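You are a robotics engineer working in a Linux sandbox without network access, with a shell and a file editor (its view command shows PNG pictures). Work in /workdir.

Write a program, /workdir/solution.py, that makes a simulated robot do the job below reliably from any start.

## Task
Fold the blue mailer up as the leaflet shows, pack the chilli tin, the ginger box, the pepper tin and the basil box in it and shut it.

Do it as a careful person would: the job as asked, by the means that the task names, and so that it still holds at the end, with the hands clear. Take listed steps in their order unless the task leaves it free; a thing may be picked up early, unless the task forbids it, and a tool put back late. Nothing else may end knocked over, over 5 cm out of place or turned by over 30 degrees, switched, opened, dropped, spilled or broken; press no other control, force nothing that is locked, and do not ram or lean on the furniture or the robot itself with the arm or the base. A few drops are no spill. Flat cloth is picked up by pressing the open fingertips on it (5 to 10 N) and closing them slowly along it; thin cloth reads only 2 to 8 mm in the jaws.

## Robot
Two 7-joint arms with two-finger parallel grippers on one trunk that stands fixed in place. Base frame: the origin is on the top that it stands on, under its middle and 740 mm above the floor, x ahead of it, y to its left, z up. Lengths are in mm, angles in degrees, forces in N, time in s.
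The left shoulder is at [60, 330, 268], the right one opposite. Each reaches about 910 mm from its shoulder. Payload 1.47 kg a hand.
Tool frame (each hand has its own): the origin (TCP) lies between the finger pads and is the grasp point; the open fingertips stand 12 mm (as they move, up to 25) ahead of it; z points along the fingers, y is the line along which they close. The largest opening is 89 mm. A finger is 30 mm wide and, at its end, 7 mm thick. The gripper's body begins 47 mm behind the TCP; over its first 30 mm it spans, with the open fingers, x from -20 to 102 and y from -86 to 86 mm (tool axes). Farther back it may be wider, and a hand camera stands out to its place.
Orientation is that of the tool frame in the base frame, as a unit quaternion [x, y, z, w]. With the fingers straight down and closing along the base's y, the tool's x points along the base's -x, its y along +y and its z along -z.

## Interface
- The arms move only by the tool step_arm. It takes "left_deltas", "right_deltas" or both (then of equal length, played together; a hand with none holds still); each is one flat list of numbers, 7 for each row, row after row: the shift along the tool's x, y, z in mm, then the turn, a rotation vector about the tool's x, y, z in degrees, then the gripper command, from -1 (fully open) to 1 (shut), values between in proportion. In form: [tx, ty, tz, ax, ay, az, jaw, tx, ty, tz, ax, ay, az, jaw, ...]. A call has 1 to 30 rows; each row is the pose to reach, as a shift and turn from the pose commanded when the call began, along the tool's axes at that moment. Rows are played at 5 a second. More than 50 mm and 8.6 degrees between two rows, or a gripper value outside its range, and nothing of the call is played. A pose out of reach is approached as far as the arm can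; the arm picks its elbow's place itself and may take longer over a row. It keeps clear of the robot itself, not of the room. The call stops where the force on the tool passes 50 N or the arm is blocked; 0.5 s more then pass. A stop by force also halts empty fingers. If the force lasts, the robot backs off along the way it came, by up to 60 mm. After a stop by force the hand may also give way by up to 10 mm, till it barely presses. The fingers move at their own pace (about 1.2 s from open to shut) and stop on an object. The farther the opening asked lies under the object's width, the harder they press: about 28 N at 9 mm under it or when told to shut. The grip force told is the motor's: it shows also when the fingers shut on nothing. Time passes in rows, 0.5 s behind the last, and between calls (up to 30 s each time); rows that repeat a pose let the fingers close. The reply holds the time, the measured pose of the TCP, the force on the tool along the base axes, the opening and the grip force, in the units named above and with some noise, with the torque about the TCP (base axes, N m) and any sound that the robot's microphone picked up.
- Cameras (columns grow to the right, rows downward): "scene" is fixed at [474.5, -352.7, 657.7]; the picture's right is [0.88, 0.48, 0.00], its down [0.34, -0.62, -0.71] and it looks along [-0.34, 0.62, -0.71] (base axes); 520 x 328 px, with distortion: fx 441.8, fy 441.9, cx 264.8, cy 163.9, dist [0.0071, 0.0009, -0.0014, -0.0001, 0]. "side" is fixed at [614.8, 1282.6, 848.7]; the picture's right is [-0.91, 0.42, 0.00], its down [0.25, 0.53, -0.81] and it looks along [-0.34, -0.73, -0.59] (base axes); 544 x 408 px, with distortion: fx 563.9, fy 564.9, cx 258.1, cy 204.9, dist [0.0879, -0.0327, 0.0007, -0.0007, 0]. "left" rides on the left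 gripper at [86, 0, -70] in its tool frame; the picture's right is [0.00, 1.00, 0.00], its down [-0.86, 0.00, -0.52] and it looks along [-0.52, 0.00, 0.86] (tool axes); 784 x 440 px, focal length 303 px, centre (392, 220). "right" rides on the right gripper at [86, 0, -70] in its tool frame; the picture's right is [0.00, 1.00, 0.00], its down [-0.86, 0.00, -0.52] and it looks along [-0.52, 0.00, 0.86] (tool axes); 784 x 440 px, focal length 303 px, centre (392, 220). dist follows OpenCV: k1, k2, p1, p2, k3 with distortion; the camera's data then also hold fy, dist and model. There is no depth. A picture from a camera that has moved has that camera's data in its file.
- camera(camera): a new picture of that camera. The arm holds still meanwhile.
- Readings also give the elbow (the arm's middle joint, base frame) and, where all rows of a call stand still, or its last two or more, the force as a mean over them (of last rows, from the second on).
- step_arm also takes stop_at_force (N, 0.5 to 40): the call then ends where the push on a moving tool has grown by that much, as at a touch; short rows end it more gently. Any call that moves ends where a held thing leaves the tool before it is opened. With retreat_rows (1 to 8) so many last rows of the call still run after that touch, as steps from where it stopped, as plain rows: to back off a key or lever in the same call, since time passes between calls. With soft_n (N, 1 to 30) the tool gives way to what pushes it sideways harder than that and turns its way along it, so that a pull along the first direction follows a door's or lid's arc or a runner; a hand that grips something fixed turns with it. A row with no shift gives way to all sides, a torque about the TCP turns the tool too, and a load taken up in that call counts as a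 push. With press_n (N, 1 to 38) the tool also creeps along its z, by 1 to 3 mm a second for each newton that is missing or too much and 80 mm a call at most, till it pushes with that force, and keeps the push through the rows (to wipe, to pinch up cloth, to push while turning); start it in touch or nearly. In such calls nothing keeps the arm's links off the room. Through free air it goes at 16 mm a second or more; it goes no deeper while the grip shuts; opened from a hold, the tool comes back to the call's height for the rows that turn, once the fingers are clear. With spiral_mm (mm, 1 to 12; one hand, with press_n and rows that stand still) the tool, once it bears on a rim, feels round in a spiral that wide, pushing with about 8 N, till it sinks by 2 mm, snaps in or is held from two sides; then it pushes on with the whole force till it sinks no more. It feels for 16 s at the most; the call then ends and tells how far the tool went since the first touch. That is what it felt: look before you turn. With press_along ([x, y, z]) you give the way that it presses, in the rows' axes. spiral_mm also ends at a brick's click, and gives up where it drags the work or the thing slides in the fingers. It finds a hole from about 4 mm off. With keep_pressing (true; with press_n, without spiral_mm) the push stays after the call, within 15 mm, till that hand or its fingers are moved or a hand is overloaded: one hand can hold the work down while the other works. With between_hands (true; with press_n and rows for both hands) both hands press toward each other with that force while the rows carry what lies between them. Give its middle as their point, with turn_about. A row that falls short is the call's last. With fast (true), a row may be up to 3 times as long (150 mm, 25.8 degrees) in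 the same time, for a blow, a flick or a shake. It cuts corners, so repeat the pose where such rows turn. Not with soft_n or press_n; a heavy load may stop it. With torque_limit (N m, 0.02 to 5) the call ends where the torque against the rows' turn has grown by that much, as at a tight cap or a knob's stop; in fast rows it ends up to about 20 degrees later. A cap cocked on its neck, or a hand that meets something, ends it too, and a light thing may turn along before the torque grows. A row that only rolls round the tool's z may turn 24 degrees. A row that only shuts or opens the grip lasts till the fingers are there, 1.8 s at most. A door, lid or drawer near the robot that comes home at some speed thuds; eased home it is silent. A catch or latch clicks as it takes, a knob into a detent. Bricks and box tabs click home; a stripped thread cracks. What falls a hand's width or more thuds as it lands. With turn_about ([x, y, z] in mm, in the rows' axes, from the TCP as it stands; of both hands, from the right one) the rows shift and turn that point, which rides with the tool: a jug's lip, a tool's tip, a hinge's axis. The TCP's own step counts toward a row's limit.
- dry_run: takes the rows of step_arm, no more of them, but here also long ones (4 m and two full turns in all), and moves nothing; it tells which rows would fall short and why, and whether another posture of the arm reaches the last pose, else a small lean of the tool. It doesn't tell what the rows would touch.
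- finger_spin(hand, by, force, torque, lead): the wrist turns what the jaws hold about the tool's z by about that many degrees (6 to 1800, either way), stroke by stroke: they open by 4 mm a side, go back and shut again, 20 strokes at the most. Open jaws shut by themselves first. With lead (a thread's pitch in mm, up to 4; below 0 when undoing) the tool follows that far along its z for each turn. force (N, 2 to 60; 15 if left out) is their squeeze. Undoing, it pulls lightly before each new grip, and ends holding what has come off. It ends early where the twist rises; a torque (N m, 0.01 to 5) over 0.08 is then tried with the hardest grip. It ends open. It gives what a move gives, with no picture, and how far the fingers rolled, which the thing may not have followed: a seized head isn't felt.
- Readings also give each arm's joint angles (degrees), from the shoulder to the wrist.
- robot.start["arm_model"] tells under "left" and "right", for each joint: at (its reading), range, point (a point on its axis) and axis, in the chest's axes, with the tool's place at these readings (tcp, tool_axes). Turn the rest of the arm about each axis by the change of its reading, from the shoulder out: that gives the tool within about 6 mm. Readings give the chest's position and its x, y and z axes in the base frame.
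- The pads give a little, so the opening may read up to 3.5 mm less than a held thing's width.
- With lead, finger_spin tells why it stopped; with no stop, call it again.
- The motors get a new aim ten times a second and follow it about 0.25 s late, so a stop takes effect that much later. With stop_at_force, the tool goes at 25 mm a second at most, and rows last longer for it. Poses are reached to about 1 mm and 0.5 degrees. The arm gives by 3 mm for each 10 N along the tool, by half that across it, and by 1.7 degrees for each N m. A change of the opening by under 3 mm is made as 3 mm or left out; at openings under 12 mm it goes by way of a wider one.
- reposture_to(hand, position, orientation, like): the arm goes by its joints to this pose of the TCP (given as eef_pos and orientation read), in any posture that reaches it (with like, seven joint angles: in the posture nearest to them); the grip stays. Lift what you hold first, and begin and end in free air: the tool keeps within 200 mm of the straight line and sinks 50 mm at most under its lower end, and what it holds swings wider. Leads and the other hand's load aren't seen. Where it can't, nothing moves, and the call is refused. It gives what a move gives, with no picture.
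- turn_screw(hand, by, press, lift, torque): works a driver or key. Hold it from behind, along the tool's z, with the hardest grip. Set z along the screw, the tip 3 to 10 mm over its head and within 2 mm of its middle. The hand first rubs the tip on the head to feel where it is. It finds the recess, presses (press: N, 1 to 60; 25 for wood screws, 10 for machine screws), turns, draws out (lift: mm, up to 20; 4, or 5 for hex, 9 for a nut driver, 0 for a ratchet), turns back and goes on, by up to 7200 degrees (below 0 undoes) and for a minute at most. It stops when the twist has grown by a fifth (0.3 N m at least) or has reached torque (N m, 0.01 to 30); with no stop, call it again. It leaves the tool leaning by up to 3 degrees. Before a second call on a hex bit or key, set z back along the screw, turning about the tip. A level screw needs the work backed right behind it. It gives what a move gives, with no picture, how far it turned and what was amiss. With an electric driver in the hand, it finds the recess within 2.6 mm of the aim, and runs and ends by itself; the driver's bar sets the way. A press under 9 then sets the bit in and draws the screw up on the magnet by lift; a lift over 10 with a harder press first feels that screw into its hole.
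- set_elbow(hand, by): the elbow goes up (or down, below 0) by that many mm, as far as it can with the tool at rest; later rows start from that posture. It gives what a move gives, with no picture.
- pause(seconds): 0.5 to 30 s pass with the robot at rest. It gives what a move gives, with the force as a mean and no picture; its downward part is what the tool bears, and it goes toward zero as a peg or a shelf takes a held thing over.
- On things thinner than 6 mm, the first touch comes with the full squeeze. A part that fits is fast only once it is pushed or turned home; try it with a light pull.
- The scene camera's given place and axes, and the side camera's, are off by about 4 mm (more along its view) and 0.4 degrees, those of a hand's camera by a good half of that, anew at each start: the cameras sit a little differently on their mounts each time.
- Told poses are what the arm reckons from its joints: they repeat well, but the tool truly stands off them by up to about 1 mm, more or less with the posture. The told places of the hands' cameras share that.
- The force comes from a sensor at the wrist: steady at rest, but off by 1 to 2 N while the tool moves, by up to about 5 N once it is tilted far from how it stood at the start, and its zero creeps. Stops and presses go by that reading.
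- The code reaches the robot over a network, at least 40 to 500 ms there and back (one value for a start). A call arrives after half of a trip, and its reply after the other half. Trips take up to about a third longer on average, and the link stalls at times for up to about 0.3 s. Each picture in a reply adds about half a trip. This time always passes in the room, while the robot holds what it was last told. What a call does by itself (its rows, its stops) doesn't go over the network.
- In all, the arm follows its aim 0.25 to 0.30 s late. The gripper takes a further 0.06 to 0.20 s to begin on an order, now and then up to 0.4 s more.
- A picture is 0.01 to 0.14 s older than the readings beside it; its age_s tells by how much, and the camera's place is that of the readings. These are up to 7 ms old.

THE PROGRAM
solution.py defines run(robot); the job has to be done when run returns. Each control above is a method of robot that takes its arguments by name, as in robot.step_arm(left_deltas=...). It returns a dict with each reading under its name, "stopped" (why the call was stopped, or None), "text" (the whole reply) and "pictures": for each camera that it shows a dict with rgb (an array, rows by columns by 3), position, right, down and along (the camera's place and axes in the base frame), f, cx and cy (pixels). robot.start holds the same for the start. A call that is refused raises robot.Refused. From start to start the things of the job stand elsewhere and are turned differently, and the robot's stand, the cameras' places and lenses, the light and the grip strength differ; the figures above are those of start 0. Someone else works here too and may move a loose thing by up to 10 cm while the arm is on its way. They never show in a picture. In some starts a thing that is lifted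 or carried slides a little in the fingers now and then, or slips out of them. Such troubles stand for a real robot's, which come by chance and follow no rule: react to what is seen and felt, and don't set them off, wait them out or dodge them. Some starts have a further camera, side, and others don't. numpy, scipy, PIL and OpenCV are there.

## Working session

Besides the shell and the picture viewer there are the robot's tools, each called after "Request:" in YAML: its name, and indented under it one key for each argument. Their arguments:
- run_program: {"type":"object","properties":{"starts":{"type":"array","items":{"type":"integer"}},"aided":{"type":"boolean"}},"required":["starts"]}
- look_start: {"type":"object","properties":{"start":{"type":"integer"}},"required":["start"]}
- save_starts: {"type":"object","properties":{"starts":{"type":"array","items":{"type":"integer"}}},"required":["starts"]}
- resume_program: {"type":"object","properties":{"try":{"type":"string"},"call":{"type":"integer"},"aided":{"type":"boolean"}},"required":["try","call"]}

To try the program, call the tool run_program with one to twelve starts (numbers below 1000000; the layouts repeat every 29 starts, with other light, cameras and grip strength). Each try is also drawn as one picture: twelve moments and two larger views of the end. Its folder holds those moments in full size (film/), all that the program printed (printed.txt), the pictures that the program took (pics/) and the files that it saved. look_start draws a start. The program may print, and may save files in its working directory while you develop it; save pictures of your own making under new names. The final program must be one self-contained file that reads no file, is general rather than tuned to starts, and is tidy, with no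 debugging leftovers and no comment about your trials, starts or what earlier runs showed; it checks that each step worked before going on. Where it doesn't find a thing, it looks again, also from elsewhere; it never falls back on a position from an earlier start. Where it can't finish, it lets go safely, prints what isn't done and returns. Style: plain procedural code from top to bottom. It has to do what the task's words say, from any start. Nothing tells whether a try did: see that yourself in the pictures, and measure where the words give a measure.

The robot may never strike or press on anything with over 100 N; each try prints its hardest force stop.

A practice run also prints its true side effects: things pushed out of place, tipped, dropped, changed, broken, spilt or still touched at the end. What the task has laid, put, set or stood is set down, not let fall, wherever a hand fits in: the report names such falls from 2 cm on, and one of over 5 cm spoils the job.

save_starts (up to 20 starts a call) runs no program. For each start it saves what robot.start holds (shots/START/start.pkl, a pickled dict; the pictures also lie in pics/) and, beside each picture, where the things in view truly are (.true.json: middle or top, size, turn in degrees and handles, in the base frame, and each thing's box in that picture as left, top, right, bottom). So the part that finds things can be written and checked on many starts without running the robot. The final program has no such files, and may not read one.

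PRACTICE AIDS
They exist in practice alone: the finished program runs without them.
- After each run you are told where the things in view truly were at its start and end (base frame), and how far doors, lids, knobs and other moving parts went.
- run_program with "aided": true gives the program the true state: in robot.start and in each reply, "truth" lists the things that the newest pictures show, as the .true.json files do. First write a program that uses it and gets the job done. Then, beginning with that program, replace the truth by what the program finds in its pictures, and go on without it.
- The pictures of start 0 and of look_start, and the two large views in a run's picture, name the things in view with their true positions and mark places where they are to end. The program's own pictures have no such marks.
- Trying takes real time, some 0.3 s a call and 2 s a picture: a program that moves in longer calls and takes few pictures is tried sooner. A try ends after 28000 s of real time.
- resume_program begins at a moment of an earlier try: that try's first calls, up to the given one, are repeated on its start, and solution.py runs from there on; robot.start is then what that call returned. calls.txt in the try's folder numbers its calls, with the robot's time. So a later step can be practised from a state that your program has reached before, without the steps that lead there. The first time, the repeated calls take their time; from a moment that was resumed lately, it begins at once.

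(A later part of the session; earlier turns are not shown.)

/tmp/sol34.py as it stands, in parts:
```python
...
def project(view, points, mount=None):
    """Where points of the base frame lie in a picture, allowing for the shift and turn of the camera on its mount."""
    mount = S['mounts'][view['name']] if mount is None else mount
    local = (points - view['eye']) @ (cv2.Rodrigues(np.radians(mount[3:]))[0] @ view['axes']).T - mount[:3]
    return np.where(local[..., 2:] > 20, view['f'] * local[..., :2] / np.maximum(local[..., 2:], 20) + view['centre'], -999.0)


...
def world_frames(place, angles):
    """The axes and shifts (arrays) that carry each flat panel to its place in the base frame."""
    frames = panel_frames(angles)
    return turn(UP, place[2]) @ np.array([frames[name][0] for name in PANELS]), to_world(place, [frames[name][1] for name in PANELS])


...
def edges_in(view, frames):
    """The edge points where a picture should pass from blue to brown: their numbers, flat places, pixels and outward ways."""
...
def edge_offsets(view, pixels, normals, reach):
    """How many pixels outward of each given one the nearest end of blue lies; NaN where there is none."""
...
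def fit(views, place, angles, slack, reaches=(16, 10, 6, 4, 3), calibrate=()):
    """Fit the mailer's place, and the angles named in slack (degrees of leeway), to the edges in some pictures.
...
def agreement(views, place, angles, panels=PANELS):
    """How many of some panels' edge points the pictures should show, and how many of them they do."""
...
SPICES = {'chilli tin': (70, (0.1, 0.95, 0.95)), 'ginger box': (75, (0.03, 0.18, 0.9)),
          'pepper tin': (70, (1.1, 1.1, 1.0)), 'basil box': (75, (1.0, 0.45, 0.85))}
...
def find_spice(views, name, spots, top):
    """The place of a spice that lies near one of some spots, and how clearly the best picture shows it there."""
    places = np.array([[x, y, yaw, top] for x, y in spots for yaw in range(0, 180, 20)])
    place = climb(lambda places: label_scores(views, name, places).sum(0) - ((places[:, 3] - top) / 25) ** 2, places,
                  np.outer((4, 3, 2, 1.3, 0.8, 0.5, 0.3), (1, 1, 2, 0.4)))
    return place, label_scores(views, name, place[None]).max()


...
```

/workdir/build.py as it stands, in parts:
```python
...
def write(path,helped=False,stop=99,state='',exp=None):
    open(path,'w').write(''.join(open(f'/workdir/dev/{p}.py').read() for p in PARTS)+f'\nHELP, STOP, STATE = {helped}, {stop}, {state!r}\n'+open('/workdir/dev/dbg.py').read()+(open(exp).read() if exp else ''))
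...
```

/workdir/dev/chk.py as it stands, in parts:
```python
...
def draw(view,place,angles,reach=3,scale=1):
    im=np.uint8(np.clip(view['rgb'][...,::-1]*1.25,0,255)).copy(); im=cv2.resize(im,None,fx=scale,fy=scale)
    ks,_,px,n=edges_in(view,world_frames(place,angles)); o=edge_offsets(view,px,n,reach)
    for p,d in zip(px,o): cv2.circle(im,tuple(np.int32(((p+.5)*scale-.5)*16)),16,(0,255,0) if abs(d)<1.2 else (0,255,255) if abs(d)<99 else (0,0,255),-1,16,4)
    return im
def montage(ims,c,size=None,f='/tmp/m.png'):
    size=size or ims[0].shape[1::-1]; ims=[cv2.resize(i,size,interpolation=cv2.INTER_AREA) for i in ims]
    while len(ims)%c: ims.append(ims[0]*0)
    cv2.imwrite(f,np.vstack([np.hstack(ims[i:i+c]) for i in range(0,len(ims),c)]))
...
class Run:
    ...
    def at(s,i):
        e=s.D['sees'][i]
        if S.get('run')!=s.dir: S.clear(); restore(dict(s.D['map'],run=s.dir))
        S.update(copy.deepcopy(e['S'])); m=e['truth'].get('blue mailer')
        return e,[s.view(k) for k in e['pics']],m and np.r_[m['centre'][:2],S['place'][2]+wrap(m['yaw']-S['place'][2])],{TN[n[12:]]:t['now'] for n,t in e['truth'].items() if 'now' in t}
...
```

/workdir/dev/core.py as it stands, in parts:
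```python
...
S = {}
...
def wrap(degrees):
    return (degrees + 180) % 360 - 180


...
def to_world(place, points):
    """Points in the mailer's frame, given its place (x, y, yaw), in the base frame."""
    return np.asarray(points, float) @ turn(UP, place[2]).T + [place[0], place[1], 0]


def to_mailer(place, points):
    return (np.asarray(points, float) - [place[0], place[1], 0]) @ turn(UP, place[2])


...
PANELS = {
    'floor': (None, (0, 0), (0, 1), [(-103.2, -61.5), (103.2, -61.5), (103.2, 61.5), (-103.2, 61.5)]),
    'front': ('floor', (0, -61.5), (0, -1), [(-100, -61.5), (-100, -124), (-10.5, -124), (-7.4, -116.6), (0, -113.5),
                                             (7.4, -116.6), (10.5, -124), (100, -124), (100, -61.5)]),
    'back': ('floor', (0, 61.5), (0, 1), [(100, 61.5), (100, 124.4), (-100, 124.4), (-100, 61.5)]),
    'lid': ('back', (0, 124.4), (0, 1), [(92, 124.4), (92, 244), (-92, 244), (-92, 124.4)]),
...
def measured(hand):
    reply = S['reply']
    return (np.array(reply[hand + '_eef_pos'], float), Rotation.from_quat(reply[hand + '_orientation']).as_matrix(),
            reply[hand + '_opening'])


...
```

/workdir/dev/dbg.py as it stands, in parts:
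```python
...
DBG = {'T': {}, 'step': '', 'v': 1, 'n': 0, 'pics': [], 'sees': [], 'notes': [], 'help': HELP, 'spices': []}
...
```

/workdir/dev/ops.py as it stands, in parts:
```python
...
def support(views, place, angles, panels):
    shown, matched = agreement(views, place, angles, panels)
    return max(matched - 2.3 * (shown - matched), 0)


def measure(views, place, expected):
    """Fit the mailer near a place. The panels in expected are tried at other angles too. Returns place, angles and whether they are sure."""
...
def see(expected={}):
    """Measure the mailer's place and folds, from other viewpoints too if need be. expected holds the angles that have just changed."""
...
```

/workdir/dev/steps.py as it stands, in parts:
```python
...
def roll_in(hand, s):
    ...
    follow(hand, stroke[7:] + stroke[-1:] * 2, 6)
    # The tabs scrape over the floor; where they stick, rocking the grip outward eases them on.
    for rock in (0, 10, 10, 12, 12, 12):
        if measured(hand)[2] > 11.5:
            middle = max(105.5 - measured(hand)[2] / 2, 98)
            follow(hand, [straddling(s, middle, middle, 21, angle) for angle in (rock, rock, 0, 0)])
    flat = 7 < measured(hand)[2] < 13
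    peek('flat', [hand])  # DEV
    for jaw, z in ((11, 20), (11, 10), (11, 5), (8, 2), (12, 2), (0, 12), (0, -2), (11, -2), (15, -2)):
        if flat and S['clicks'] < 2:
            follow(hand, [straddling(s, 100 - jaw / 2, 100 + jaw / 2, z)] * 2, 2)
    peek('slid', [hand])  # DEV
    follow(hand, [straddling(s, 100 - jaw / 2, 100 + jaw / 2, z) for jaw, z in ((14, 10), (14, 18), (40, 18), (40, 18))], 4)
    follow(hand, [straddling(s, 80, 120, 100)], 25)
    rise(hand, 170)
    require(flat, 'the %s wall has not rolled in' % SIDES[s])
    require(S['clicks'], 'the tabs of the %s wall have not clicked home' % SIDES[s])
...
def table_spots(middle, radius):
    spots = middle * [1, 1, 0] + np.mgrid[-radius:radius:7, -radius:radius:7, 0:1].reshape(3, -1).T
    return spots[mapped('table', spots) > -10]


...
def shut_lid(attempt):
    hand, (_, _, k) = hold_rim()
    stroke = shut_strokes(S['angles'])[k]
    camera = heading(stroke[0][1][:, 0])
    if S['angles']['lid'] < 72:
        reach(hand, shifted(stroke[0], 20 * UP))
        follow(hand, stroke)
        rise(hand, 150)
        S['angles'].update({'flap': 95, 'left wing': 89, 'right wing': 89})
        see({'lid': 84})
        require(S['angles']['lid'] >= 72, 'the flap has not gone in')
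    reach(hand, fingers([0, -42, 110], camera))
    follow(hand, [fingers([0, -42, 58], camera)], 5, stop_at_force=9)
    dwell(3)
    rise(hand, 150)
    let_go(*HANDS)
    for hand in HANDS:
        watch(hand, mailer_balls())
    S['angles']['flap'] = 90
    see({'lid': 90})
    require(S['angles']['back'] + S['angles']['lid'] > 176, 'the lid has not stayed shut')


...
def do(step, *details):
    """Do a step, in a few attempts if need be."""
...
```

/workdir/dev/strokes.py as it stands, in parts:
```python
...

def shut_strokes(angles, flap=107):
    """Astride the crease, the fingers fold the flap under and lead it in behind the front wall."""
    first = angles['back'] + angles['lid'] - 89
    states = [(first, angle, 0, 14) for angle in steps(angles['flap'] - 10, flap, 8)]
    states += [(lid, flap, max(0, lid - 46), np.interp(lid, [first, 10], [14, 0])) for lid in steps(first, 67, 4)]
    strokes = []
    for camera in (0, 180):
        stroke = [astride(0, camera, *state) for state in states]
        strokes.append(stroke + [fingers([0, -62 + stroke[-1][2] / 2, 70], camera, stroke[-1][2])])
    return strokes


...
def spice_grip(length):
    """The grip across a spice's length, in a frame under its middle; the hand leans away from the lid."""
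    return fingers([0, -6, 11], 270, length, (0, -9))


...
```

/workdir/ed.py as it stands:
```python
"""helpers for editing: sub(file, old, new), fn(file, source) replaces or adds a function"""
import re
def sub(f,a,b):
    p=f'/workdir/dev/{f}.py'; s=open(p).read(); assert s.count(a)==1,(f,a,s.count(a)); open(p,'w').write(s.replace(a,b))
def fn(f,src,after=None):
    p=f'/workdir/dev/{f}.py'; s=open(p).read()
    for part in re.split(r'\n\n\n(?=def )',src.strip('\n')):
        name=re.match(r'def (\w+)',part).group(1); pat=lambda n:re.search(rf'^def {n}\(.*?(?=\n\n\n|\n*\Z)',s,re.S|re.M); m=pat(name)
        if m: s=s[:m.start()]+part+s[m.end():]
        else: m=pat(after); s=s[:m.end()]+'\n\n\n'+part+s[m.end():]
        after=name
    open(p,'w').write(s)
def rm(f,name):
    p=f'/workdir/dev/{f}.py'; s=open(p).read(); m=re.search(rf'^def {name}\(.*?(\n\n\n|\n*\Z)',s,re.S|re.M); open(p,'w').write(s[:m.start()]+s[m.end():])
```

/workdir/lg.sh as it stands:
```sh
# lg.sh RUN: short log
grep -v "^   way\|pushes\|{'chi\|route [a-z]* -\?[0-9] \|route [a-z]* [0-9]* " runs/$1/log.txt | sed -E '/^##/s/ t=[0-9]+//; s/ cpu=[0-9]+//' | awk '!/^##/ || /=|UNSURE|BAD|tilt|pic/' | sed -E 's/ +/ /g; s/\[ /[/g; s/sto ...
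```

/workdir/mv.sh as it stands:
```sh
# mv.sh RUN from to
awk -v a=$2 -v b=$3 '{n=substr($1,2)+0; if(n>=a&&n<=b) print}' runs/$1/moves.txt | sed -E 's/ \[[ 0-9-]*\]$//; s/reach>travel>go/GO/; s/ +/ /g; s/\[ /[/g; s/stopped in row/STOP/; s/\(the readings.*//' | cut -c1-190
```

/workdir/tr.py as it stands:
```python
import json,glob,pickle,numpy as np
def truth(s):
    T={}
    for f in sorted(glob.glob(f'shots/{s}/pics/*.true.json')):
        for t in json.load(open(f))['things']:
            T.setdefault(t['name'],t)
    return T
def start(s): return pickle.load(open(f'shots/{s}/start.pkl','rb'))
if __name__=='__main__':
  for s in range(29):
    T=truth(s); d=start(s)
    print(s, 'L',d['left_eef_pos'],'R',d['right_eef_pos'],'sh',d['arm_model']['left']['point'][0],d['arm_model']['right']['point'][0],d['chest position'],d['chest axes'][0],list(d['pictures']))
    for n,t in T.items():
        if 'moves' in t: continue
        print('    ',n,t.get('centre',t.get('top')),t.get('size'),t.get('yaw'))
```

```bash
cd /workdir && r=$(ls runs | tail -1); sh lg.sh $r | sed -E 's/ (lbe|lfe|rbe|rfe)=[0-9]+\.[0-9]//g'; sh mv.sh $r 0 999 | grep roll_in | grep -v GO
```

```text
PEEK flat 378 ([322.0, 134.0, 2.0], 78.0, 0) li=110.9 lo=90.0 lt=69.2
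 #386 t=566 r roll_in tip [-94.9 9.7 10.2] F [-4.6 3.2 27.7] oF [1.2 -1.6 5.7] op 12.0 g3 ['heard: click, click']
PEEK slid 387 ([325.0, 137.0, 2.0], 78.0, 0) li=88.5 lo=90.4
## 395 see0 [-2.7 0. -0.8] front=91 back=91/90
== 395 t=572 raise_strip 1
 plan 15 left (([-72, -61.5, 55. ]), 180) [0]
## 424 see3 [-0.2 1.4 0.2] ro=45/43 rt=26/34 ri=11/5
== 424 t=614 roll_second_wall 1
 plan 17 left (([-72, -61.5, 55. ]), 180) [0]
PEEK flat 430 ([320.0, 137.0, 2.0], 79.0, 0) back=88.6 front=90.0 li=88.2 lo=89.6 lt=91.1 ri=108.3 ro=90.0 rt=71.9
 #432 t=633 l roll_in tip [99.2 12.8 12.7] F [0.2 0.6 7.7] oF [-0. -0.8 0.4] op 11.2 ['heard: click, click']
PEEK slid 433 ([320.0, 137.0, 2.0], 79.0, 0) back=89.1 front=90.0 li=88.2 lo=89.6 lt=91.1 ri=97.9 ro=89.6 rt=81.5
## 440 see4 [-0.2 1.5 -0. ] ro=91/90
== 440 t=638 pack chilli tin
 pick rooms {'left': 15.426406871192846, 'right': -246.33404619198427}
 plan 23 left None [0]
## 445 pic24 chilli tin [341.2 600.6 97.6 25.6] 0.93 (([-0.8, 0.6, 0.6]), 15.0, 0) in box [457.6 67.3] 19
## 469 pic29 chilli tin [293.9 200.8 78. 24.7] 0.74 (([0.9, -0.2, -1. ]), 14.0, 0) in box [55.3 36.1] -1
== 469 t=680 pack ginger box
 pick rooms {'left': -17.0, 'right': -221.56940344704742}
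 plan 23 left None [0]
## 473 pic30 ginger box [263.8 590.9 96.4 27.2] 0.95 (([1.8, 0.9, -0.6]), 15.0, 0) in box [432. 141.8] 18
## 493 pic35 ginger box [271.6 114.6 77.9 26.5] 0.92 (([0.6, 0.6, 1.9]), 14.0, 0) in box [-34.7 31.8] 2
== 493 t=709 pack pepper tin
 pick rooms {'left': 9.055512754639892, 'right': -200.6112979498348}
 plan 31 left None [0]
## 496 pic36 pepper tin [184. 580.6 97. 25.9] 0.88 (([1, 0.6, 0. ]), 15.0, 0) in box [396. 230.1] 21
## 516 pic41 pepper tin [346.4 188.3 78.9 23.9] 0.83 (([-0.6, 1.3, 2.9]), 14.0, 0) in box [55.3 -23.2] 3
== 516 t=738 pack basil box
 pick rooms {'left': 9.055512754639892, 'right': -186.900016099475}
 plan 31 left None [0]
## 520 pic42 basil box [105.9 570.9 95.7 27.4] 0.8 (([2.9, 0.9, -1.3]), 15.0, 0) in box [367.3 303.8] 20
## 538 pic47 basil box [321.8 100.7 75.4 25.3] 0.8 (([-1.2, 0.7, -0.6]), 14.0, 0) in box [-34.9 -20.9] 0
== 538 t=765 fold_wing 1
 plan 25 left (([-64, 64, 218.]), 180) [1]
 ahead left -36
## 588 see14 [-1.5 1.4 0.4] rw=81/83
== 588 t=842 fold_wing -1
 plan 25 left (([64, 64, 218.]), 0) [1]
 ahead left -28
 route right -12 [519.6 -232.4 295. ] [197.7 -41.4 295. ]
## 618 see17 [-1.3 1.4 0.3] lw=86/83
== 618 t=885 tip_flap 
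 plan 15 right (([-119, -22, 86.3]), 180) [4 3 0]
## 651 see21 [-1. 0.9 0.3] flap=23/24
== 651 t=917 fold_flap 
## 660 see22 [-1.8 0.8 0.5] flap=67/67
== 660 t=933 shut_lid 
## 671 see23 [-2.5 1. 0.1] s0.8 473/619 44/45 BAD lid=106/48 flap=95/66
shut lid: the flap has not gone in
== 678 t=965 shut_lid 1
## 682 see24 [-3.5 0.7 -0.4] front=95/90 back=90/91 lid=49/48 flap=66/66 rfe=90 rbe=90 rw=88/88 ro=93/90 rt=92/82 ri=93/98 lfe=86 lbe=82 lw=92/88 lo=86/90 lt=99/91 li=88
 plan 15 right (([-119, -22, 86.3]), 180) [4 3 0]
## 707 see27 [-1.9 1.1 -0.1] lid=86/84
## 719 see28 [-3. 1.2 0.8] s1.4 530/600 38/56 BAD lid=99/92
end 719 1021.2 39
 #374 t=544 r roll_in tip [-117. 14.3 98.3] F [-2.1 0.6 1.3] oF [1.2 -0.2 18.1] op 54.0 
 #375 t=546 r roll_in tip [-93.7 13.5 73.1] F [-1.3 0.7 3.2] oF [1.1 -0.5 15.4] op 47.6 
 #376 t=548 l roll_in>bear_down tip [101.8 2. 41.5] F [0. -0.5 5.6] oF [-0.4 -1.4 2.3] op 21.2 
 #377 t=553 r roll_in tip [-100.3 13.9 20.6] F [-3.3 -0.9 0.5] oF [1.2 -0.8 5.4] op 9.2 g28 
 #379 t=554 r roll_in tip [-99.3 14.4 20.1] F [1.1 0.2 1. ] oF [1.3 -0.7 5.5] op 11.6 
 #380 t=556 r roll_in tip [-99. 13.2 14.3] F [-3.5 1.6 11.2] oF [1.2 -0.7 5.5] op 11.6 
 #381 t=557 r roll_in tip [-98.8 12.2 13.2] F [-6.9 3.6 21.4] oF [1.2 -0.7 5.4] op 11.6 
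 #382 t=559 r roll_in tip [-98.9 12. 13.1] F [-9.7 5.5 27.7] oF [1.2 -0.8 5.2] op 11.6 g9 
 #383 t=561 r roll_in tip [-97.5 10.9 12.6] F [-9.3 4.6 26. ] oF [0.9 -1.1 4.9] op 12.4 
 #384 t=562 r roll_in tip [-98.7 11. 13.2] F [-0.6 -1.5 4.8] oF [1.3 -2.1 5.7] op 9.6 g28 
 #385 t=565 r roll_in tip [-97. 10. 12.2] F [-6.9 1.5 35.2] oF [1.5 -1.6 4.6] op 9.6 g28 
 #386 t=566 r roll_in tip [-94.9 9.7 10.2] F [-4.6 3.2 27.7] oF [1.2 -1.6 5.7] op 12.0 g3 ['heard: click, click']
 #388 t=569 r roll_in tip [-100.4 14. 17.7] F [-1. -0.4 -0.2] oF [1.4 -0.8 5.3] op 40.0 
 #389 t=570 r roll_in tip [-100.4 13.8 99.9] F [-1.2 -0.2 0. ] oF [1.3 -0.9 5.4] op 40.0 
 #390 t=571 r roll_in>rise tip [-100.1 13.7 147.1] F [-0.9 0. -0.3] oF [1.4 -0.8 5.4] op 40.0 
 #427 t=623 l roll_in tip [116.2 14. 97.9] F [2.8 -1.4 1.1] oF [-1.4 -0.6 0.3] op 54.0 
 #428 t=625 l roll_in tip [93.4 13.5 72.4] F [2.9 -1.5 2.8] oF [-1.7 -1.3 0.5] op 46.8 
 #429 t=630 l roll_in tip [98.9 13.2 22.6] F [1.7 0.1 10.8] oF [-0.6 -1. 0.7] op 9.6 g28 
 #431 t=632 l roll_in tip [98.8 14.4 19.9] F [1.6 -0.8 1. ] oF [0.1 -0.9 0.1] op 11.2 
 #432 t=633 l roll_in tip [99.2 12.8 12.7] F [0.2 0.6 7.7] oF [-0. -0.8 0.4] op 11.2 ['heard: click, click']
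 #434 t=636 l roll_in tip [99.9 13.7 18. ] F [2. -1. 0.9] oF [-0.7 -0.8 0.5] op 40.4 
 #435 t=637 l roll_in tip [99.2 13.9 100. ] F [2.1 -1.2 1. ] oF [-0.5 -1. 0.5] op 40.4 
 #436 t=638 l roll_in>rise tip [99.4 13.8 148.2] F [2.4 -1.1 1. ] oF [-0.6 -1.1 0.4] op 40.4 
```

View /workdir/runs/060_start0/film.png

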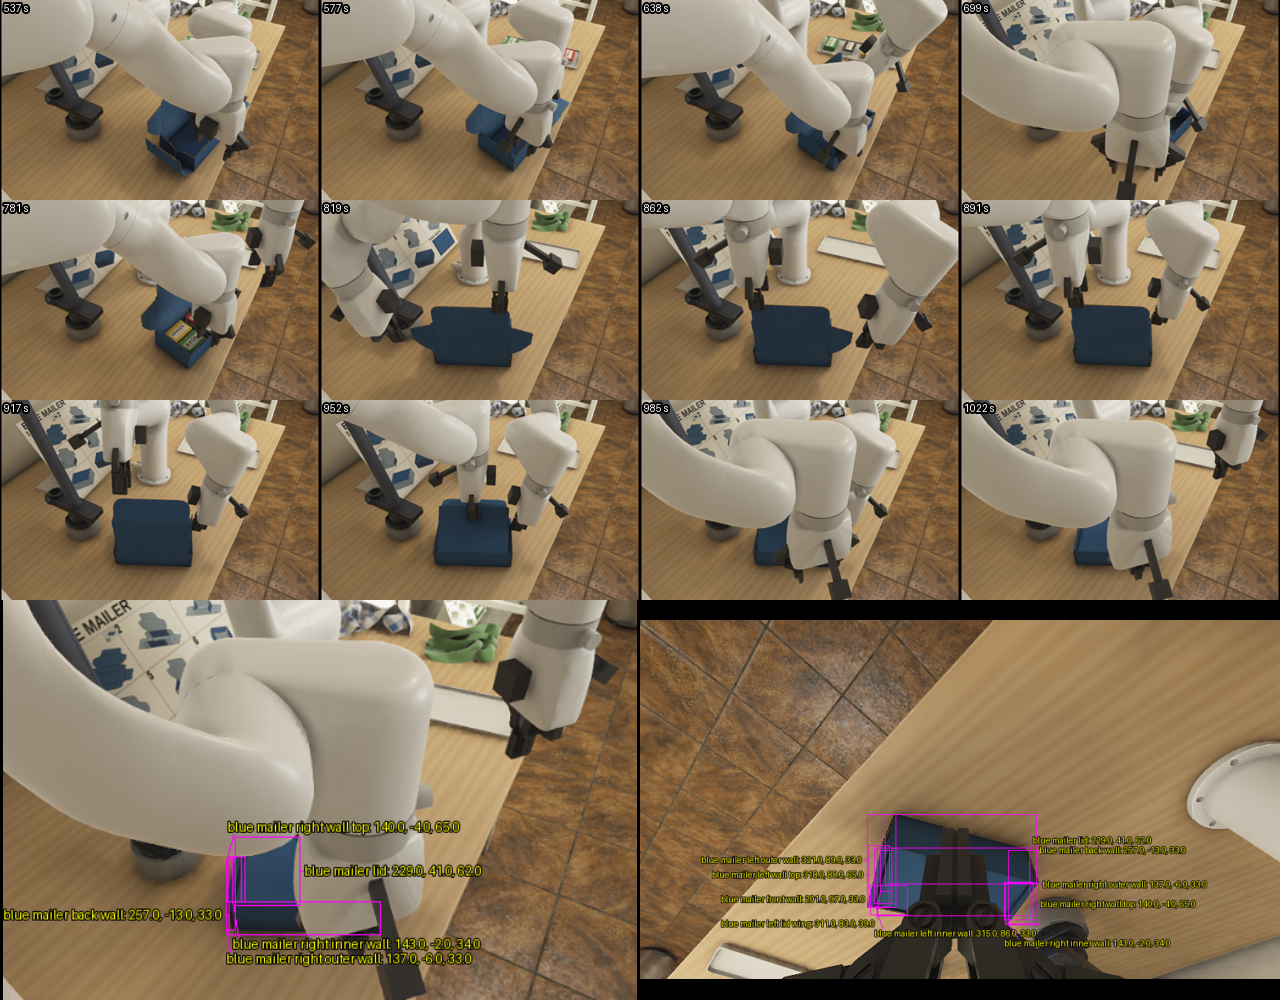

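```bash
cd /workdir && sh mv.sh 060_start0 619 719 | grep -v "GO\|watch"; grep "^## \(6[3-9]\|70\)" runs/060_start0/log.txt | cut -c1-120
```

```text
 #619 t=888 r hold_rim>let_go>set_jaw tip [65.1 64. 193. ] F [-0.5 0.7 -0.1] oF [-1.8 -0.9 0.7] op 42.0 
 #620 t=889 r hold_rim>let_go tip [65. 64.2 258.7] F [-0.4 1.1 -0.4] oF [-1.7 -0.8 0.8] op 42.0 
 #627 t=895 l hold_rim>press_down tip [-113.7 -21. 61.3] F [0.6 -5.9 17.3] oF [-0.3 0.9 -0.1] op 0.0 g23 
 #628 t=896 l hold_rim>press_down>bear_down tip [-114. -20.7 61.3] F [0.4 -5.7 18.5] oF [-0.4 1. -0.1] op 0.0 g22 
 #629 t=897 l hold_rim tip [-114.1 -20.7 61.4] F [1. 0.6 15.5] oF [-0.3 0.9 -0.2] op 0.0 g22 
 #630 t=898 l hold_rim tip [-114.1 -20.7 61.4] F [1. 0.5 15.5] oF [-0.3 1. -0.1] op 0.0 g22 
 #636 t=904 r pinch_flap tip [64.3 62.8 193.9] F [-0.6 1. -0.1] oF [0.6 0.4 15.5] op 50.0 
 #637 t=906 r pinch_flap tip [64.2 63.8 192.5] F [-0.5 1.1 0.1] oF [0.5 0.6 15.4] op 3.2 g21 
 #638 t=907 r pinch_flap>squeeze tip [64.2 63.8 192.6] F [-0.5 0.9 0.1] oF [0.5 0.4 15.4] op 2.8 g25 
 #643 t=910 r tip [63.7 56.3 190.1] F [-2.8 -0.9 0.5] oF [-0.1 0.5 15.1] op 2.8 g25 
 #645 t=914 r tip [63.6 59.8 192. ] F [-0. 0.2 0.8] oF [-0.2 -0. 15.5] op 2.8 g24 
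 #646 t=916 r let_go>set_jaw tip [63.6 59.5 192.6] F [-0.4 0.6 0. ] oF [-0.2 0.4 15.1] op 42.0 
 #647 t=917 r let_go tip [64.6 31.6 251. ] F [-0.8 0.9 0.2] oF [-0.3 0.1 15.3] op 42.0 
 #654 t=927 r tip [14.5 9.5 162.6] F [-1.7 -0.9 3.3] oF [-0.4 0.2 15.1] op 0.0 g22 
 #656 t=933 r tip [15.1 21.2 254.1] F [-0.4 0.7 -0.7] oF [-0.6 0.2 15.1] op 0.0 g20 
 #663 t=946 r tip [-0.5 -26.5 84.6] F [-0.7 1.1 5.2] oF [-1. 0. 15.] op 61.6 g4 
 #664 t=948 r tip [-0.4 -28.4 87.6] F [0.1 3.1 5. ] oF [-1.7 -0.6 2.3] op 61.2 g4 STOP 3 (right hand): the held thing left the tool 
 #665 t=950 r tip [0.6 -33.1 70.4] F [-1.2 1. 2.2] oF [-1.8 -0.5 1.3] op 59.6 STOP 6 (right hand): the held thing left the tool 
 #666 t=951 r tip [0. -31.9 70.4] F [1.1 0.6 3.3] oF [-1.6 -0.7 1.2] op 59.6 
 #667 t=952 r rise tip [0.2 -32. 127.1] F [-0.6 1.4 -0.4] oF [-1.9 -0.7 1. ] op 59.6 
 #672 t=954 l let_go tip [-114. -23.9 78.7] F [-1.7 -0.6 1. ] oF [-0.5 0.8 -0.4] op 0.0 g22 
 #673 t=955 l rise tip [-114.9 -24. 144.9] F [-2. -0.6 0.4] oF [-0.4 0.9 -0.6] op 0.0 g23 
 #674 t=956 r rise tip [0.3 -35.4 148. ] F [-0.5 1. 0.1] oF [-1.7 -0.4 0.6] op 59.6 
 #689 t=980 l hold_rim>press_down tip [-113.5 -20.9 61.7] F [-0.1 -5.2 17.6] oF [-0.4 1.1 -0.1] op 0.0 g22 
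 #690 t=982 l hold_rim>press_down>bear_down tip [-113.6 -20.8 61.7] F [0. -5.5 18.4] oF [-0.3 1.2 -0.2] op 0.0 g22 
 #691 t=983 l hold_rim tip [-113.5 -20.8 61.7] F [0.6 -1.3 16.5] oF [-0.5 1.2 -0.2] op 0.0 g22 
 #692 t=984 l hold_rim tip [-113.7 -20.8 61.7] F [1.4 0.2 17.9] oF [-0.4 1.1 0. ] op 0.0 g22 
 #702 t=1001 r tip [-0.5 -32.1 70.6] F [-0.4 0.8 2.6] oF [0.1 -0.3 17.5] op 60.0 
 #703 t=1002 r rise tip [0.7 -31.8 126.6] F [-0.3 1.3 0. ] oF [-0.1 -0.4 17.3] op 60.0 
 #709 t=1008 r tip [-1.3 -43.5 61.7] F [0.5 -0.4 4.5] oF [-0.2 -0.2 17.2] op 0.0 g22 
 #711 t=1012 r rise tip [-0.1 -42.9 121.8] F [-0.2 0.7 0.1] oF [-0.3 -0.3 17.3] op 0.0 g23 
 #712 t=1014 l let_go tip [-111.5 -24.9 79.8] F [-1.8 -0.9 0.4] oF [-0.4 1.3 0. ] op 0.0 g23 
## 634 see19 t=898 [226.7  44.3 926.2] [-1.3  1.3  0.2] s0.7 629/704    
## 642 see20 t=907 [227.2  44.2 926.2] [-0.8  1.2  0.2] s0.6 647/726    
## 651 see21 t=917 [228.   43.9 926.3] [-1.   0.9  0.3] s0.8 637/702 61/65    flap=23/24
## 660 see22 t=933 [227.2  43.8 926.5] [-1.8  0.8  0.5] s0.8 665/788 58/59 100/109    lid=1/1 flap=67/67
## 671 see23 t=952 [226.5  42.  927.1] [-2.5  1.   0.1] s0.8 473/619 44/45  BAD  lid=106/48 flap=95/66
## 682 see24 t=965 [225.5  41.7 926.6] [-3.5  0.7 -0.4] s1.2 545/620    front=95/90 back=90/91 lid=49/48 flap=66/66 rfe=
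## 687 see25 t=977 [226.4  42.  926.8] [-2.6  1.  -0.2] s0.9 544/601    
## 696 see26 t=984 [227.   42.1 926.7] [-2.   1.1 -0.3] s0.8 525/564    
## 707 see27 t=1002 [227.1  42.1 926.9] [-1.9  1.1 -0.1] s0.7 679/723 119/127    lid=86/84
```

```bash
cd /workdir && export OMP_NUM_THREADS=1 OPENBLAS_NUM_THREADS=1 && cat ev.py && (time python ev.py '060*' ) 2>&1 | tail -12 & cd /workdir; export OMP_NUM_THREADS=1 OPENBLAS_NUM_THREADS=1; python ev.py '048_start[05]' 2>&1 | tail -12; wait
```

```text
"""ev.py RUNGLOB...: measure() on recorded sees; prints the wrong or unsure ones"""
exec(open('dev/chk.py').read())
from multiprocessing import Pool
def one(d):
    R=Run(os.path.basename(d)); out=[]; E=[]
    for i in range(len(R.D['sees'])):
        if R.D['sees'][i]['step']=='survey': continue
        e,V,P,A=R.at(i); p,a,sure=measure(V,S['place'],e['expected']); err=to_mailer((0,0,p[2]),p-P) if P is not None else np.zeros(3)
        w={short(n):(round(a[n]),round(A[n])) for n in A if abs(a[n]-A[n])>(16 if 'top' in n or 'inner' in n else 6)}
        if sure: E.append(err)
        if w or not sure or abs(err).max()>3.5: out.append(f"{d[5:]} {i} {e['step']} {err} {'' if sure else 'UNSURE'} {DBG['q']} {w} n={len(e['expected'])}")
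    return out,E
with Pool(2) as P: res=P.map(one,sorted(sum([glob.glob('runs/'+g) for g in sys.argv[1:]],[])),1)
for o,_ in res: print(*o,sep='\n')
E=np.vstack([e for _,e in res if e]); print(len(E),E.mean(0),E.std(0))
060_start0 23 shut_lid [ 1.8 -2.   0.1]  ['s0.8 473/619', '44/45'] {'flap': (95, 66), 'lid': (106, 48)} n=1
060_start0 28 shut_lid [ 2.1 -2.5  0.8]  ['s1.4 530/600', '38/56'] {'lid': (99, 92)} n=1
29 [ 1.  -0.5 -0. ] [0.9 1.8 0.3]

real	0m33.807s
user	0m21.605s
sys	0m0.332s
048_start0 34 fold_ears [1.8 0.4 0.3]  ['s0.6 556/645', '36/41'] {'rfe': (-2, 86)} n=1
048_start0 38 roll_first_wall [-0.9  2.5  0.3]  ['s0.8 339/396', '19/22'] {'lbe': (79, 88)} n=1
048_start0 40 roll_first_wall [0.4 2.5 0.1]  ['s0.8 550/630'] {'lt': (105, 41), 'front': (113, 80), 'lo': (88, 51)} n=16
048_start0 41 roll_first_wall [ 0.7  1.6 -0. ]  ['s0.7 539/609'] {'lid': (-7, -1)} n=0
048_start0 46 roll_first_wall [-0.2  1.9 -0.3]  ['s0.8 531/620'] {'li': (56, 12), 'lt': (24, 66), 'front': (115, 80)} n=16
048_start0 47 roll_first_wall [-0.4  1.7 -0.3]  ['s0.7 530/607'] {'lid': (-7, -1)} n=0
048_start5 19 fold_ears [-0.9 -0.5 -0.2]  ['s0.6 568/631', '27/28'] {'lbe': (82, 57)} n=1
048_start5 23 fold_ears [-0.3 -0.7 -0.1]  ['s0.6 572/648', '29/29'] {'lbe': (83, 59)} n=1
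048_start5 27 fold_ears [ 0.4 -1.1  0.2]  ['s0.7 561/637', '28/29'] {'lbe': (83, 59)} n=1
78 [0.3 0.8 0. ] [0.9 1.  0.3]
```

```bash
cd /workdir && export OMP_NUM_THREADS=1 OPENBLAS_NUM_THREADS=1 && cat > hs.py <<'E'
"""hs.py RUN i panel: support against angle"""
exec(open('dev/chk.py').read())
for spec in sys.argv[1:]:
    r,i,name=spec.split(','); R=Run(r); e,V,P,A=R.at(int(i)); p,a,sure=measure(V,S['place'],e['expected']); a=dict(a,**{k:v for k,v in A.items() if k!=name})
    family=[o for o in PANELS if name in (o, PANELS[o][0], PANELS.get(PANELS[o][0], [None])[0])]
    print(spec,'true',A[name]); print('  ',' '.join('%d:%d/%d,%d'%(t,*agreement(V,p,dict(a,**{name:t}),family)[::-1],support(V,p,dict(a,**{name:t}),PANELS)) for t in sorted({0,20,40,50,60,70,80,90,105,round(A[name])})))
E
python hs.py 048_start5,19,'left back ear' 048_start0,34,'right front ear' 048_start0,40,front 060_start0,23,lid 060_start0,28,lid
python - <<'E'
exec(open('dev/chk.py').read())
R=Run('048_start5'); e,V,P,A=R.at(19); p,a,sure=measure(V,S['place'],e['expected'])
ims=[]
for ang in (82,57):
    for v in V[:2]:
        c=project(v,to_world(p,[-115,45,35]))*4; im=draw(v,p,dict(a,**{'left back ear':ang}),scale=4); x,y=int(c[0]),int(c[1]); ims.append(im[max(y-200,0):y+200,x-250:x+250])
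R=Run('048_start0'); e,V,P,A=R.at(34); p,a,sure=measure(V,S['place'],e['expected'])
for v in V:
    if v['name'] in ('left','side'):
        c=project(v,to_world(p,[110,-45,35]))*4; im=draw(v,p,dict(a,**A),scale=4); x,y=int(c[0]),int(c[1]); ims.append(im[max(y-240,0):y+240,max(x-300,0):x+300])
montage(ims,3,(440,352))
E
```

```text
048_start5,19,left back ear true 57.1
   0:10/40,305 20:17/46,347 40:20/41,373 50:29/34,423 57:29/30,432 60:28/29,432 70:19/20,430 80:27/28,437 90:27/28,437 105:22/27,424
048_start0,34,right front ear true 86.2
   0:36/41,362 20:11/14,342 40:11/13,344 50:11/13,344 60:11/13,344 70:11/14,342 80:11/14,342 86:11/15,340 90:13/15,346 105:12/17,338
048_start0,40,front true 80.2
   0:0/239,0 20:0/217,0 40:2/181,0 50:4/155,0 60:8/142,0 70:51/122,39 80:65/80,227 90:67/90,209 105:77/100,219
060_start0,23,lid true 48.0
   0:41/97,2 20:16/113,0 40:43/168,50 48:126/163,349 50:98/162,270 60:46/138,152 70:53/152,131 80:52/179,58 90:50/181,0 105:48/83,2
060_start0,28,lid true 91.5
   0:11/134,96 20:14/152,63 40:21/157,16 50:44/116,189 60:27/102,178 70:67/141,220 80:74/143,258 90:66/115,293 92:38/54,341 105:42/81,292
```

View /tmp/m.png

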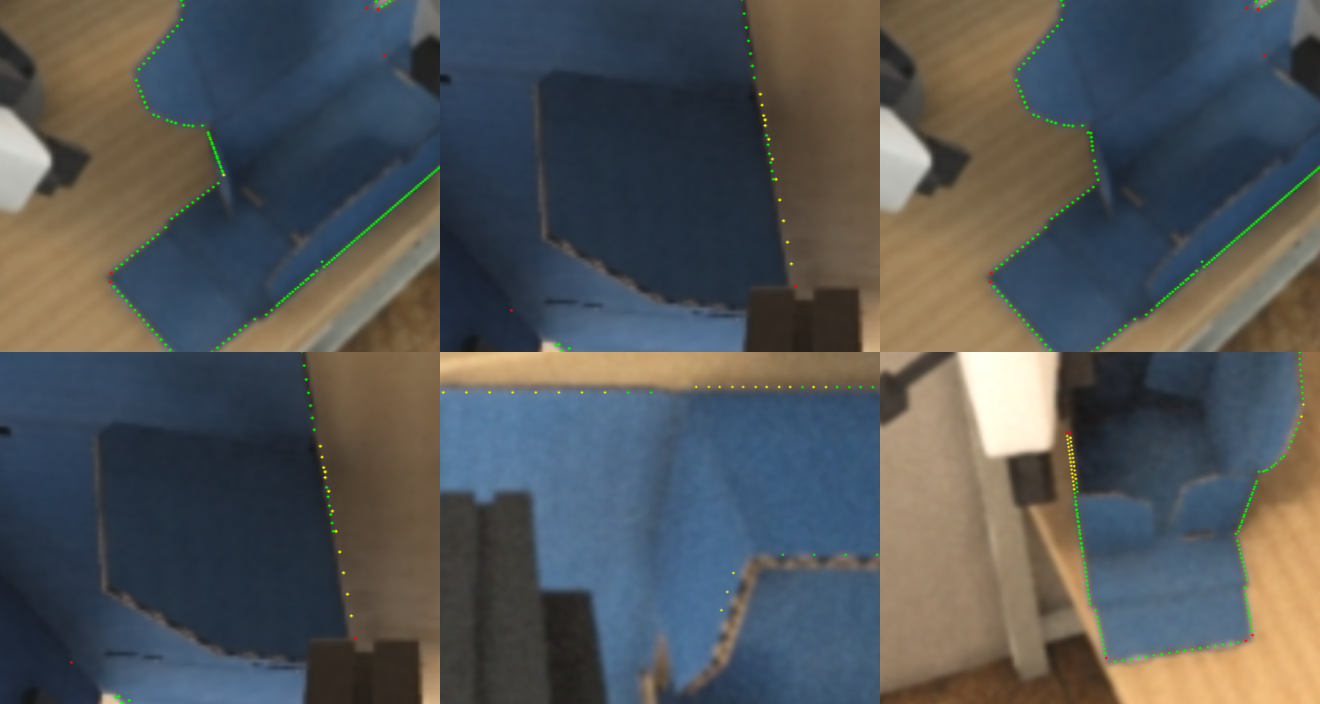

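```bash
cd /workdir && export OMP_NUM_THREADS=1 OPENBLAS_NUM_THREADS=1 && python - <<'E'
from ed import *
fn('ops','''def support(views, place, angles):
    shown, matched = agreement(views, place, angles)
    return matched - 5 * (shown - matched) if matched > 0.6 * shown else -9999


def measure(views, place, expected):
    """Fit the mailer near a place. The panels in expected are tried at other angles too. Returns place, angles and whether they are sure."""
    angles = dict(S['angles'], **expected)
    slack = {name: 12 if name in expected else 3 for name in PANELS if name in expected or abs(angles[name]) > 5 or name in ('lid', 'flap')}
    place, angles, spread = fit(views, place, angles, slack)
    for name in expected:
        states = [angles] + [dict(angles, **{other: S['angles'][other] for other in expected})] * (1 < len(expected) < 5)
        trials = [angles] + [dict(state, **{name: angle}) for state in states for angle in range(0, 100, 3)]
        best = max(trials, key=lambda trial: support(views, place, trial) + 35 * (trial is angles))
        if best is not angles:
            place, angles, spread = fit(views, place, best, slack)
    shown, matched = agreement(views, place, angles)
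    sure = spread < 2 and matched > max(60, 0.6 * shown)
    DBG['q'] = ['s%.1f %d/%d' % (spread, matched, shown)]  # DEV
    return place, angles, sure''')
fn('vis','''def agreement(views, place, angles):
    """How many of the mailer's edge points the pictures should show, and how many of them they do."""
    frames = world_frames(place, angles)
    offsets = np.concatenate([edge_offsets(view, *edges_in(view, frames)[2:], 3) for view in views])
    return len(offsets), np.sum(abs(offsets) < 2.5)''')
sub('strokes','def shut_strokes(angles, flap=107)','def shut_strokes(angles, flap=115)')
sub('steps',"""        S['angles'].update({'flap': 95, 'left wing': 89, 'right wing': 89})
        see({'lid': 84})""","""        S['angles'].update({'left wing': 89, 'right wing': 89})
        see({'lid': 84, 'flap': 95})""")
sub('steps',"((11, 20), (11, 10), (11, 5), (8, 2), (12, 2), (0, 12), (0, -2), (11, -2), (15, -2))","((0, 6), (11, 6), (11, 1), (0, 13), (0, -2), (11, -2), (15, -2))")
s=open('ev.py').read()
s=s.replace("e,V,P,A=R.at(i); p","e,V,P,A=R.at(i)\n        if e['expected']=={'lid':84}: e['expected']['flap']=95; S['angles']['flap']=67\n        p")
open('ev.py','w').write(s)
E
time python ev.py '060*' '048*' '042*'
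```

```text
042_start21 24 fold_ears [ 1.5 -0.9  0. ] UNSURE ['s1.3 323/558'] {} n=0
042_start21 32 roll_first_wall [-0.4  0.3  0.2] UNSURE ['s0.8 309/539'] {} n=0
042_start21 33 roll_first_wall [ 0.1 -2.3  0.1]  ['s0.9 349/472'] {'lbe': (80, 88)} n=1
042_start21 35 roll_first_wall [-0.  -0.5  0.4]  ['s0.8 403/560'] {'li': (90, 64), 'lbe': (90, 84)} n=2
042_start21 36 roll_first_wall [-1.5  0.3  0.2]  ['s0.7 510/745'] {'rw': (-7, 0), 'li': (92, 64), 'lt': (81, 39), 'lid': (40, -1)} n=16
042_start21 43 roll_first_wall [ 0.4 -0.5 -0.2]  ['s0.5 549/668'] {'lbe': (24, 84)} n=16
042_start21 44 roll_first_wall [ 0.8  1.1 -0.7] UNSURE ['s1.3 337/621'] {'front': (91, 59)} n=0
042_start24 7 crease_back [-0.8  3.7 -0.5]  ['s0.6 616/695'] {} n=1
042_start24 19 raise_strip [-9.6 13.2 -0.5] UNSURE ['s1.9 229/538'] {'front': (83, 74), 'lo': (63, 54)} n=3
042_start24 20 fold_ears [-3.7  5.6 -1.9] UNSURE ['s4.2 176/456'] {} n=0
042_start24 30 roll_first_wall [ 1.8 -1.9  0.3]  ['s1.1 477/627'] {'li': (90, 67), 'lt': (90, 36)} n=2
042_start24 31 roll_first_wall [ 0.4 -0.4 -0.3]  ['s0.7 663/785'] {'li': (38, 67), 'lt': (75, 36), 'lo': (34, 42)} n=16
042_start24 33 roll_first_wall [ 0.2  0.  -0.4]  ['s0.8 606/698'] {'flap': (8, 1)} n=16

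042_start5 17 raise_back [ 18.6 -28.4   1.5] UNSURE ['s1.6 69/683'] {} n=0
042_start5 18 raise_back [-57.6 -15.5  -9.4] UNSURE ['s6.5 78/789'] {'ro': (12, 1), 'lo': (5, -2)} n=16
042_start5 19 raise_back [-3.  70.5 20.7] UNSURE ['s3.1 136/696'] {'front': (54, 60), 'back': (45, 38), 'lfe': (9, 1), 'lo': (13, 1), 'rfe': (-6, -64)} n=16
048_start0 38 roll_first_wall [-0.9  2.5  0.3]  ['s0.8 339/396'] {'lbe': (79, 88)} n=1
048_start0 40 roll_first_wall [ 0.2  2.8 -0.1]  ['s0.9 491/565'] {'lfe': (72, 86), 'lo': (89, 51)} n=16
048_start0 41 roll_first_wall [ 0.7  1.6 -0. ]  ['s0.7 539/609'] {'lid': (-7, -1)} n=0
048_start0 46 roll_first_wall [-0.4  2.  -0.4]  ['s0.8 491/570'] {'li': (58, 12), 'lt': (22, 66)} n=16
048_start0 47 roll_first_wall [-0.4  1.7 -0.3]  ['s0.7 530/607'] {'lid': (-7, -1)} n=0
048_start21 33 roll_first_wall [ 0.7 -1.6  0.7]  ['s0.9 353/461'] {'lbe': (78, 88)} n=1
048_start21 35 roll_first_wall [ 0.7 -1.3 -0.1]  ['s1.2 584/791'] {'rw': (31, 0), 'flap': (94, 1), 'lid': (33, -1)} n=16
048_start21 42 roll_first_wall [ 0.9 -0.9 -0. ]  ['s0.8 531/698'] {'li': (45, 28), 'lt': (43, 60), 'lbe': (76, 82), 'back': (86, 76)} n=0
048_start21 43 roll_first_wall [ 0.6 -0.7 -0.1]  ['s0.8 547/654'] {'li': (45, 28), 'lt': (43, 60), 'lbe': (75, 82)} n=0
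048_start21 44 roll_first_wall [ 0.1 -0.4 -0.2]  ['s0.7 458/557'] {'li': (45, 28), 'lt': (43, 60), 'lbe': (76, 82)} n=0
048_start21 45 roll_first_wall [ 0.7 -1.7  0.6]  ['s1.0 388/452'] {'li': (46, 28), 'lt': (43, 59)} n=1
048_start21 46 roll_first_wall [ 0.   0.1 -0. ]  ['s0.6 506/557'] {'li': (44, 28)} n=1
048_start26 30 roll_first_wall [-0.9  0.3 -0.3]  ['s0.8 596/685'] {'rfe': (101, 87), 'rw': (84, -1)} n=16
048_start26 31 roll_first_wall [-1.1 -0.3 -0.5]  ['s0.7 427/553'] {'rbe': (88, 81), 'back': (92, 76)} n=0
048_start26 32 roll_first_wall [-1.2  0.2  0.3]  ['s0.8 361/541'] {'rbe': (88, 81), 'back': (91, 73)} n=0
048_start26 33 roll_first_wall [-0.4 -0.2  0.3]  ['s0.7 342/498'] {'rbe': (88, 81)} n=0
048_start26 36 roll_first_wall [-0.6  0.4 -0.2]  ['s0.9 558/624'] {'ri': (49, 12), 'rt': (32, 66)} n=16
048_start26 37 roll_first_wall [-0.9 -0.2 -0.3]  ['s0.7 522/578'] {'ri': (57, 12), 'rt': (23, 66)} n=0
048_start26 38 roll_first_wall [-0.8 -0.4 -0.3]  ['s0.7 455/548'] {'ri': (57, 12), 'rt': (23, 66)} n=0
048_start26 39 roll_first_wall [-0.2  0.3 -0.2]  ['s0.5 436/523'] {'ri': (58, 12), 'rt': (24, 66)} n=0
048_start26 40 roll_first_wall [ 1.1 -0.6 -0.4]  ['s0.6 395/465'] {'ri': (58, 12), 'rt': (24, 66)} n=1
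048_start26 41 roll_first_wall [-0.1 -0.5 -0.4]  ['s0.6 501/573'] {'ri': (56, 12)} n=1
048_start5 19 fold_ears [-0.9 -0.5 -0.2]  ['s0.6 568/631'] {'lbe': (82, 57)} n=1
048_start5 23 fold_ears [-0.3 -0.7 -0.1]  ['s0.6 572/648'] {'lbe': (83, 59)} n=1
048_start5 27 fold_ears [ 0.4 -1.1  0.2]  ['s0.7 561/637'] {'lbe': (83, 59)} n=1

305 [0.2 0.2 0. ] [0.9 1.1 0.3]
real	2m40.066s
user	5m9.517s
sys	0m0.992s
```

```bash
cd /workdir && export OMP_NUM_THREADS=1 OPENBLAS_NUM_THREADS=1 && python - <<'E'
from ed import *
fn('ops','''def support(views, place, angles):
    shown, matched = agreement(views, place, angles)
    return matched - 4 * (shown - matched) if matched > 0.45 * shown else -9999


def measure(views, place, expected):
    """Fit the mailer near a place. The panels in expected are tried at other angles too. Returns place, angles and whether they are sure."""
    angles, before = dict(S['angles'], **expected), {name: S['angles'][name] for name in expected}
    slack = {name: 12 if name in expected else 3 for name in PANELS if name in expected or abs(angles[name]) > 5 or name in ('lid', 'flap')}
    place, angles, spread = fit(views, place, angles, slack)
    for _ in range(min(len(expected), 4)):
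        states = [angles] + [dict(angles, **before)] * (len(expected) > 1 and before != expected)
        trials = [angles] + [dict(state, **{name: angle}) for state in states for name in expected for angle in range(0, 97, 3)]
        best = max(trials, key=lambda trial: support(views, place, trial) + (30 + 2 * len(expected)) * (trial is angles))
        if best is angles:
            break
        place, angles, spread = fit(views, place, best, slack)
    shown, matched = agreement(views, place, angles)
    sure = spread < 2 and matched > max(60, 0.55 * shown)
    DBG['q'] = ['s%.1f %d/%d' % (spread, matched, shown)]  # DEV
    return place, angles, sure''')
E
python - <<'E'
exec(open('dev/chk.py').read())
R=Run('060_start0'); ims=[]
for i,e in enumerate(R.D['sees']):
    if 'spice' in e['S']['hold'].values():
        e,V,P,A=R.at(i); name=list(SPICES)[len(S['packed'])]; h='left'; v=[v for v in V if v['name']==h]
        tcp,axes,_=spice_grip(SPICES[name][0]); m=measured(h); top=m[0]+m[1]@axes.T@([0,0,23]-tcp)
        t=time.time(); p,c=find_spice(v,name,table_spots(top,21)[:,:2],top[2]); print(name,to_mailer((0,0,S['place'][2]),p[[0,1,3]]-top),wrap(2*(p[2]-S['place'][2]))/2,c,time.time()-t); ims.append(draw(v[0],P,S['angles']))
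montage(ims[:4:3],2,(600,337))
E
time python ev.py '060*' '048*' '042_start2?' | grep -v "n=0$" | cut -c1-200
```

```text
chilli tin [ 0.6  0.1 -1.2] -0.11873941249325526 0.5704383254051208 0.043498992919921875
ginger box [-0.1 -0.1 -0.6] -5.303933053819037 0.7840228080749512 0.0394749641418457
pepper tin [ 0.6  1.3 -0.7] 0.5917916737346332 0.9046626091003418 0.0395357608795166
basil box [-0.1  3.2 -1.7] -7.640798918835458 0.7661839127540588 0.03569293022155762
042_start21 33 roll_first_wall [ 0.1 -2.3  0.1]  ['s0.9 349/472'] {'lbe': (80, 88)} n=1
042_start21 35 roll_first_wall [-0.  -0.5  0.4]  ['s0.8 403/560'] {'li': (90, 64), 'lbe': (90, 84)} n=2
042_start21 36 roll_first_wall [-0.4  0.2  0.2]  ['s0.6 644/766'] {'li': (45, 64), 'lt': (58, 39)} n=16
042_start21 43 roll_first_wall [ 0.6 -0.6 -0.2]  ['s0.5 558/667'] {'lbe': (73, 84)} n=16
042_start24 7 crease_back [-0.8  3.7 -0.5]  ['s0.6 616/695'] {} n=1
042_start24 19 raise_strip [-9.6 13.2 -0.5] UNSURE ['s1.9 229/538'] {'front': (83, 74), 'lo': (63, 54)} n=3
042_start24 30 roll_first_wall [ 1.8 -1.9  0.3]  ['s1.1 477/627'] {'li': (90, 67), 'lt': (90, 36)} n=2
042_start24 31 roll_first_wall [ 0.4 -0.4 -0.3]  ['s0.7 663/766'] {'li': (39, 67), 'lt': (74, 36), 'lbe': (60, 84), 'lo': (34, 42)} n=16
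042_start24 33 roll_first_wall [ 0.1  0.  -0.4]  ['s0.8 613/712'] {'flap': (8, 1)} n=16

048_start0 38 roll_first_wall [-0.9  2.5  0.3]  ['s0.8 339/396'] {'lbe': (79, 88)} n=1
048_start0 40 roll_first_wall [ 0.2  2.8 -0.1]  ['s0.9 491/565'] {'lfe': (72, 86), 'lo': (89, 51)} n=16
048_start0 46 roll_first_wall [-0.4  2.  -0.4]  ['s0.8 502/590'] {'li': (54, 12), 'lt': (26, 66)} n=16
048_start21 33 roll_first_wall [ 0.7 -1.6  0.7]  ['s0.9 353/461'] {'lbe': (78, 88)} n=1
048_start21 35 roll_first_wall [ 0.7 -2.1  0.2]  ['s1.0 574/770'] {'rw': (15, 0), 'rbe': (81, 74), 'lid': (18, -1)} n=16
048_start21 45 roll_first_wall [ 0.7 -1.7  0.6]  ['s1.0 388/452'] {'li': (46, 28), 'lt': (43, 59)} n=1
048_start21 46 roll_first_wall [ 0.   0.1 -0. ]  ['s0.6 506/557'] {'li': (44, 28)} n=1
048_start26 30 roll_first_wall [-1.   0.3 -0.3]  ['s0.8 578/688'] {'rfe': (99, 87), 'rw': (84, -1), 'flap': (14, 1), 'lw': (-12, 0)} n=16
048_start26 36 roll_first_wall [-0.6  0.2 -0.2]  ['s0.9 557/611'] {'ri': (59, 12), 'rt': (24, 66)} n=16
048_start26 40 roll_first_wall [ 1.1 -0.6 -0.4]  ['s0.6 395/465'] {'ri': (58, 12), 'rt': (24, 66)} n=1
048_start26 41 roll_first_wall [-0.1 -0.5 -0.4]  ['s0.6 501/573'] {'ri': (56, 12)} n=1
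048_start5 19 fold_ears [-0.9 -0.5 -0.2]  ['s0.6 568/631'] {'lbe': (82, 57)} n=1
048_start5 23 fold_ears [-0.3 -0.7 -0.1]  ['s0.6 572/648'] {'lbe': (83, 59)} n=1
048_start5 27 fold_ears [ 0.4 -1.1  0.2]  ['s0.7 561/637'] {'lbe': (83, 59)} n=1

284 [ 0.2  0.2 -0. ] [0.9 1.2 0.3]
real	2m54.190s
user	5m25.293s
sys	0m0.667s
```

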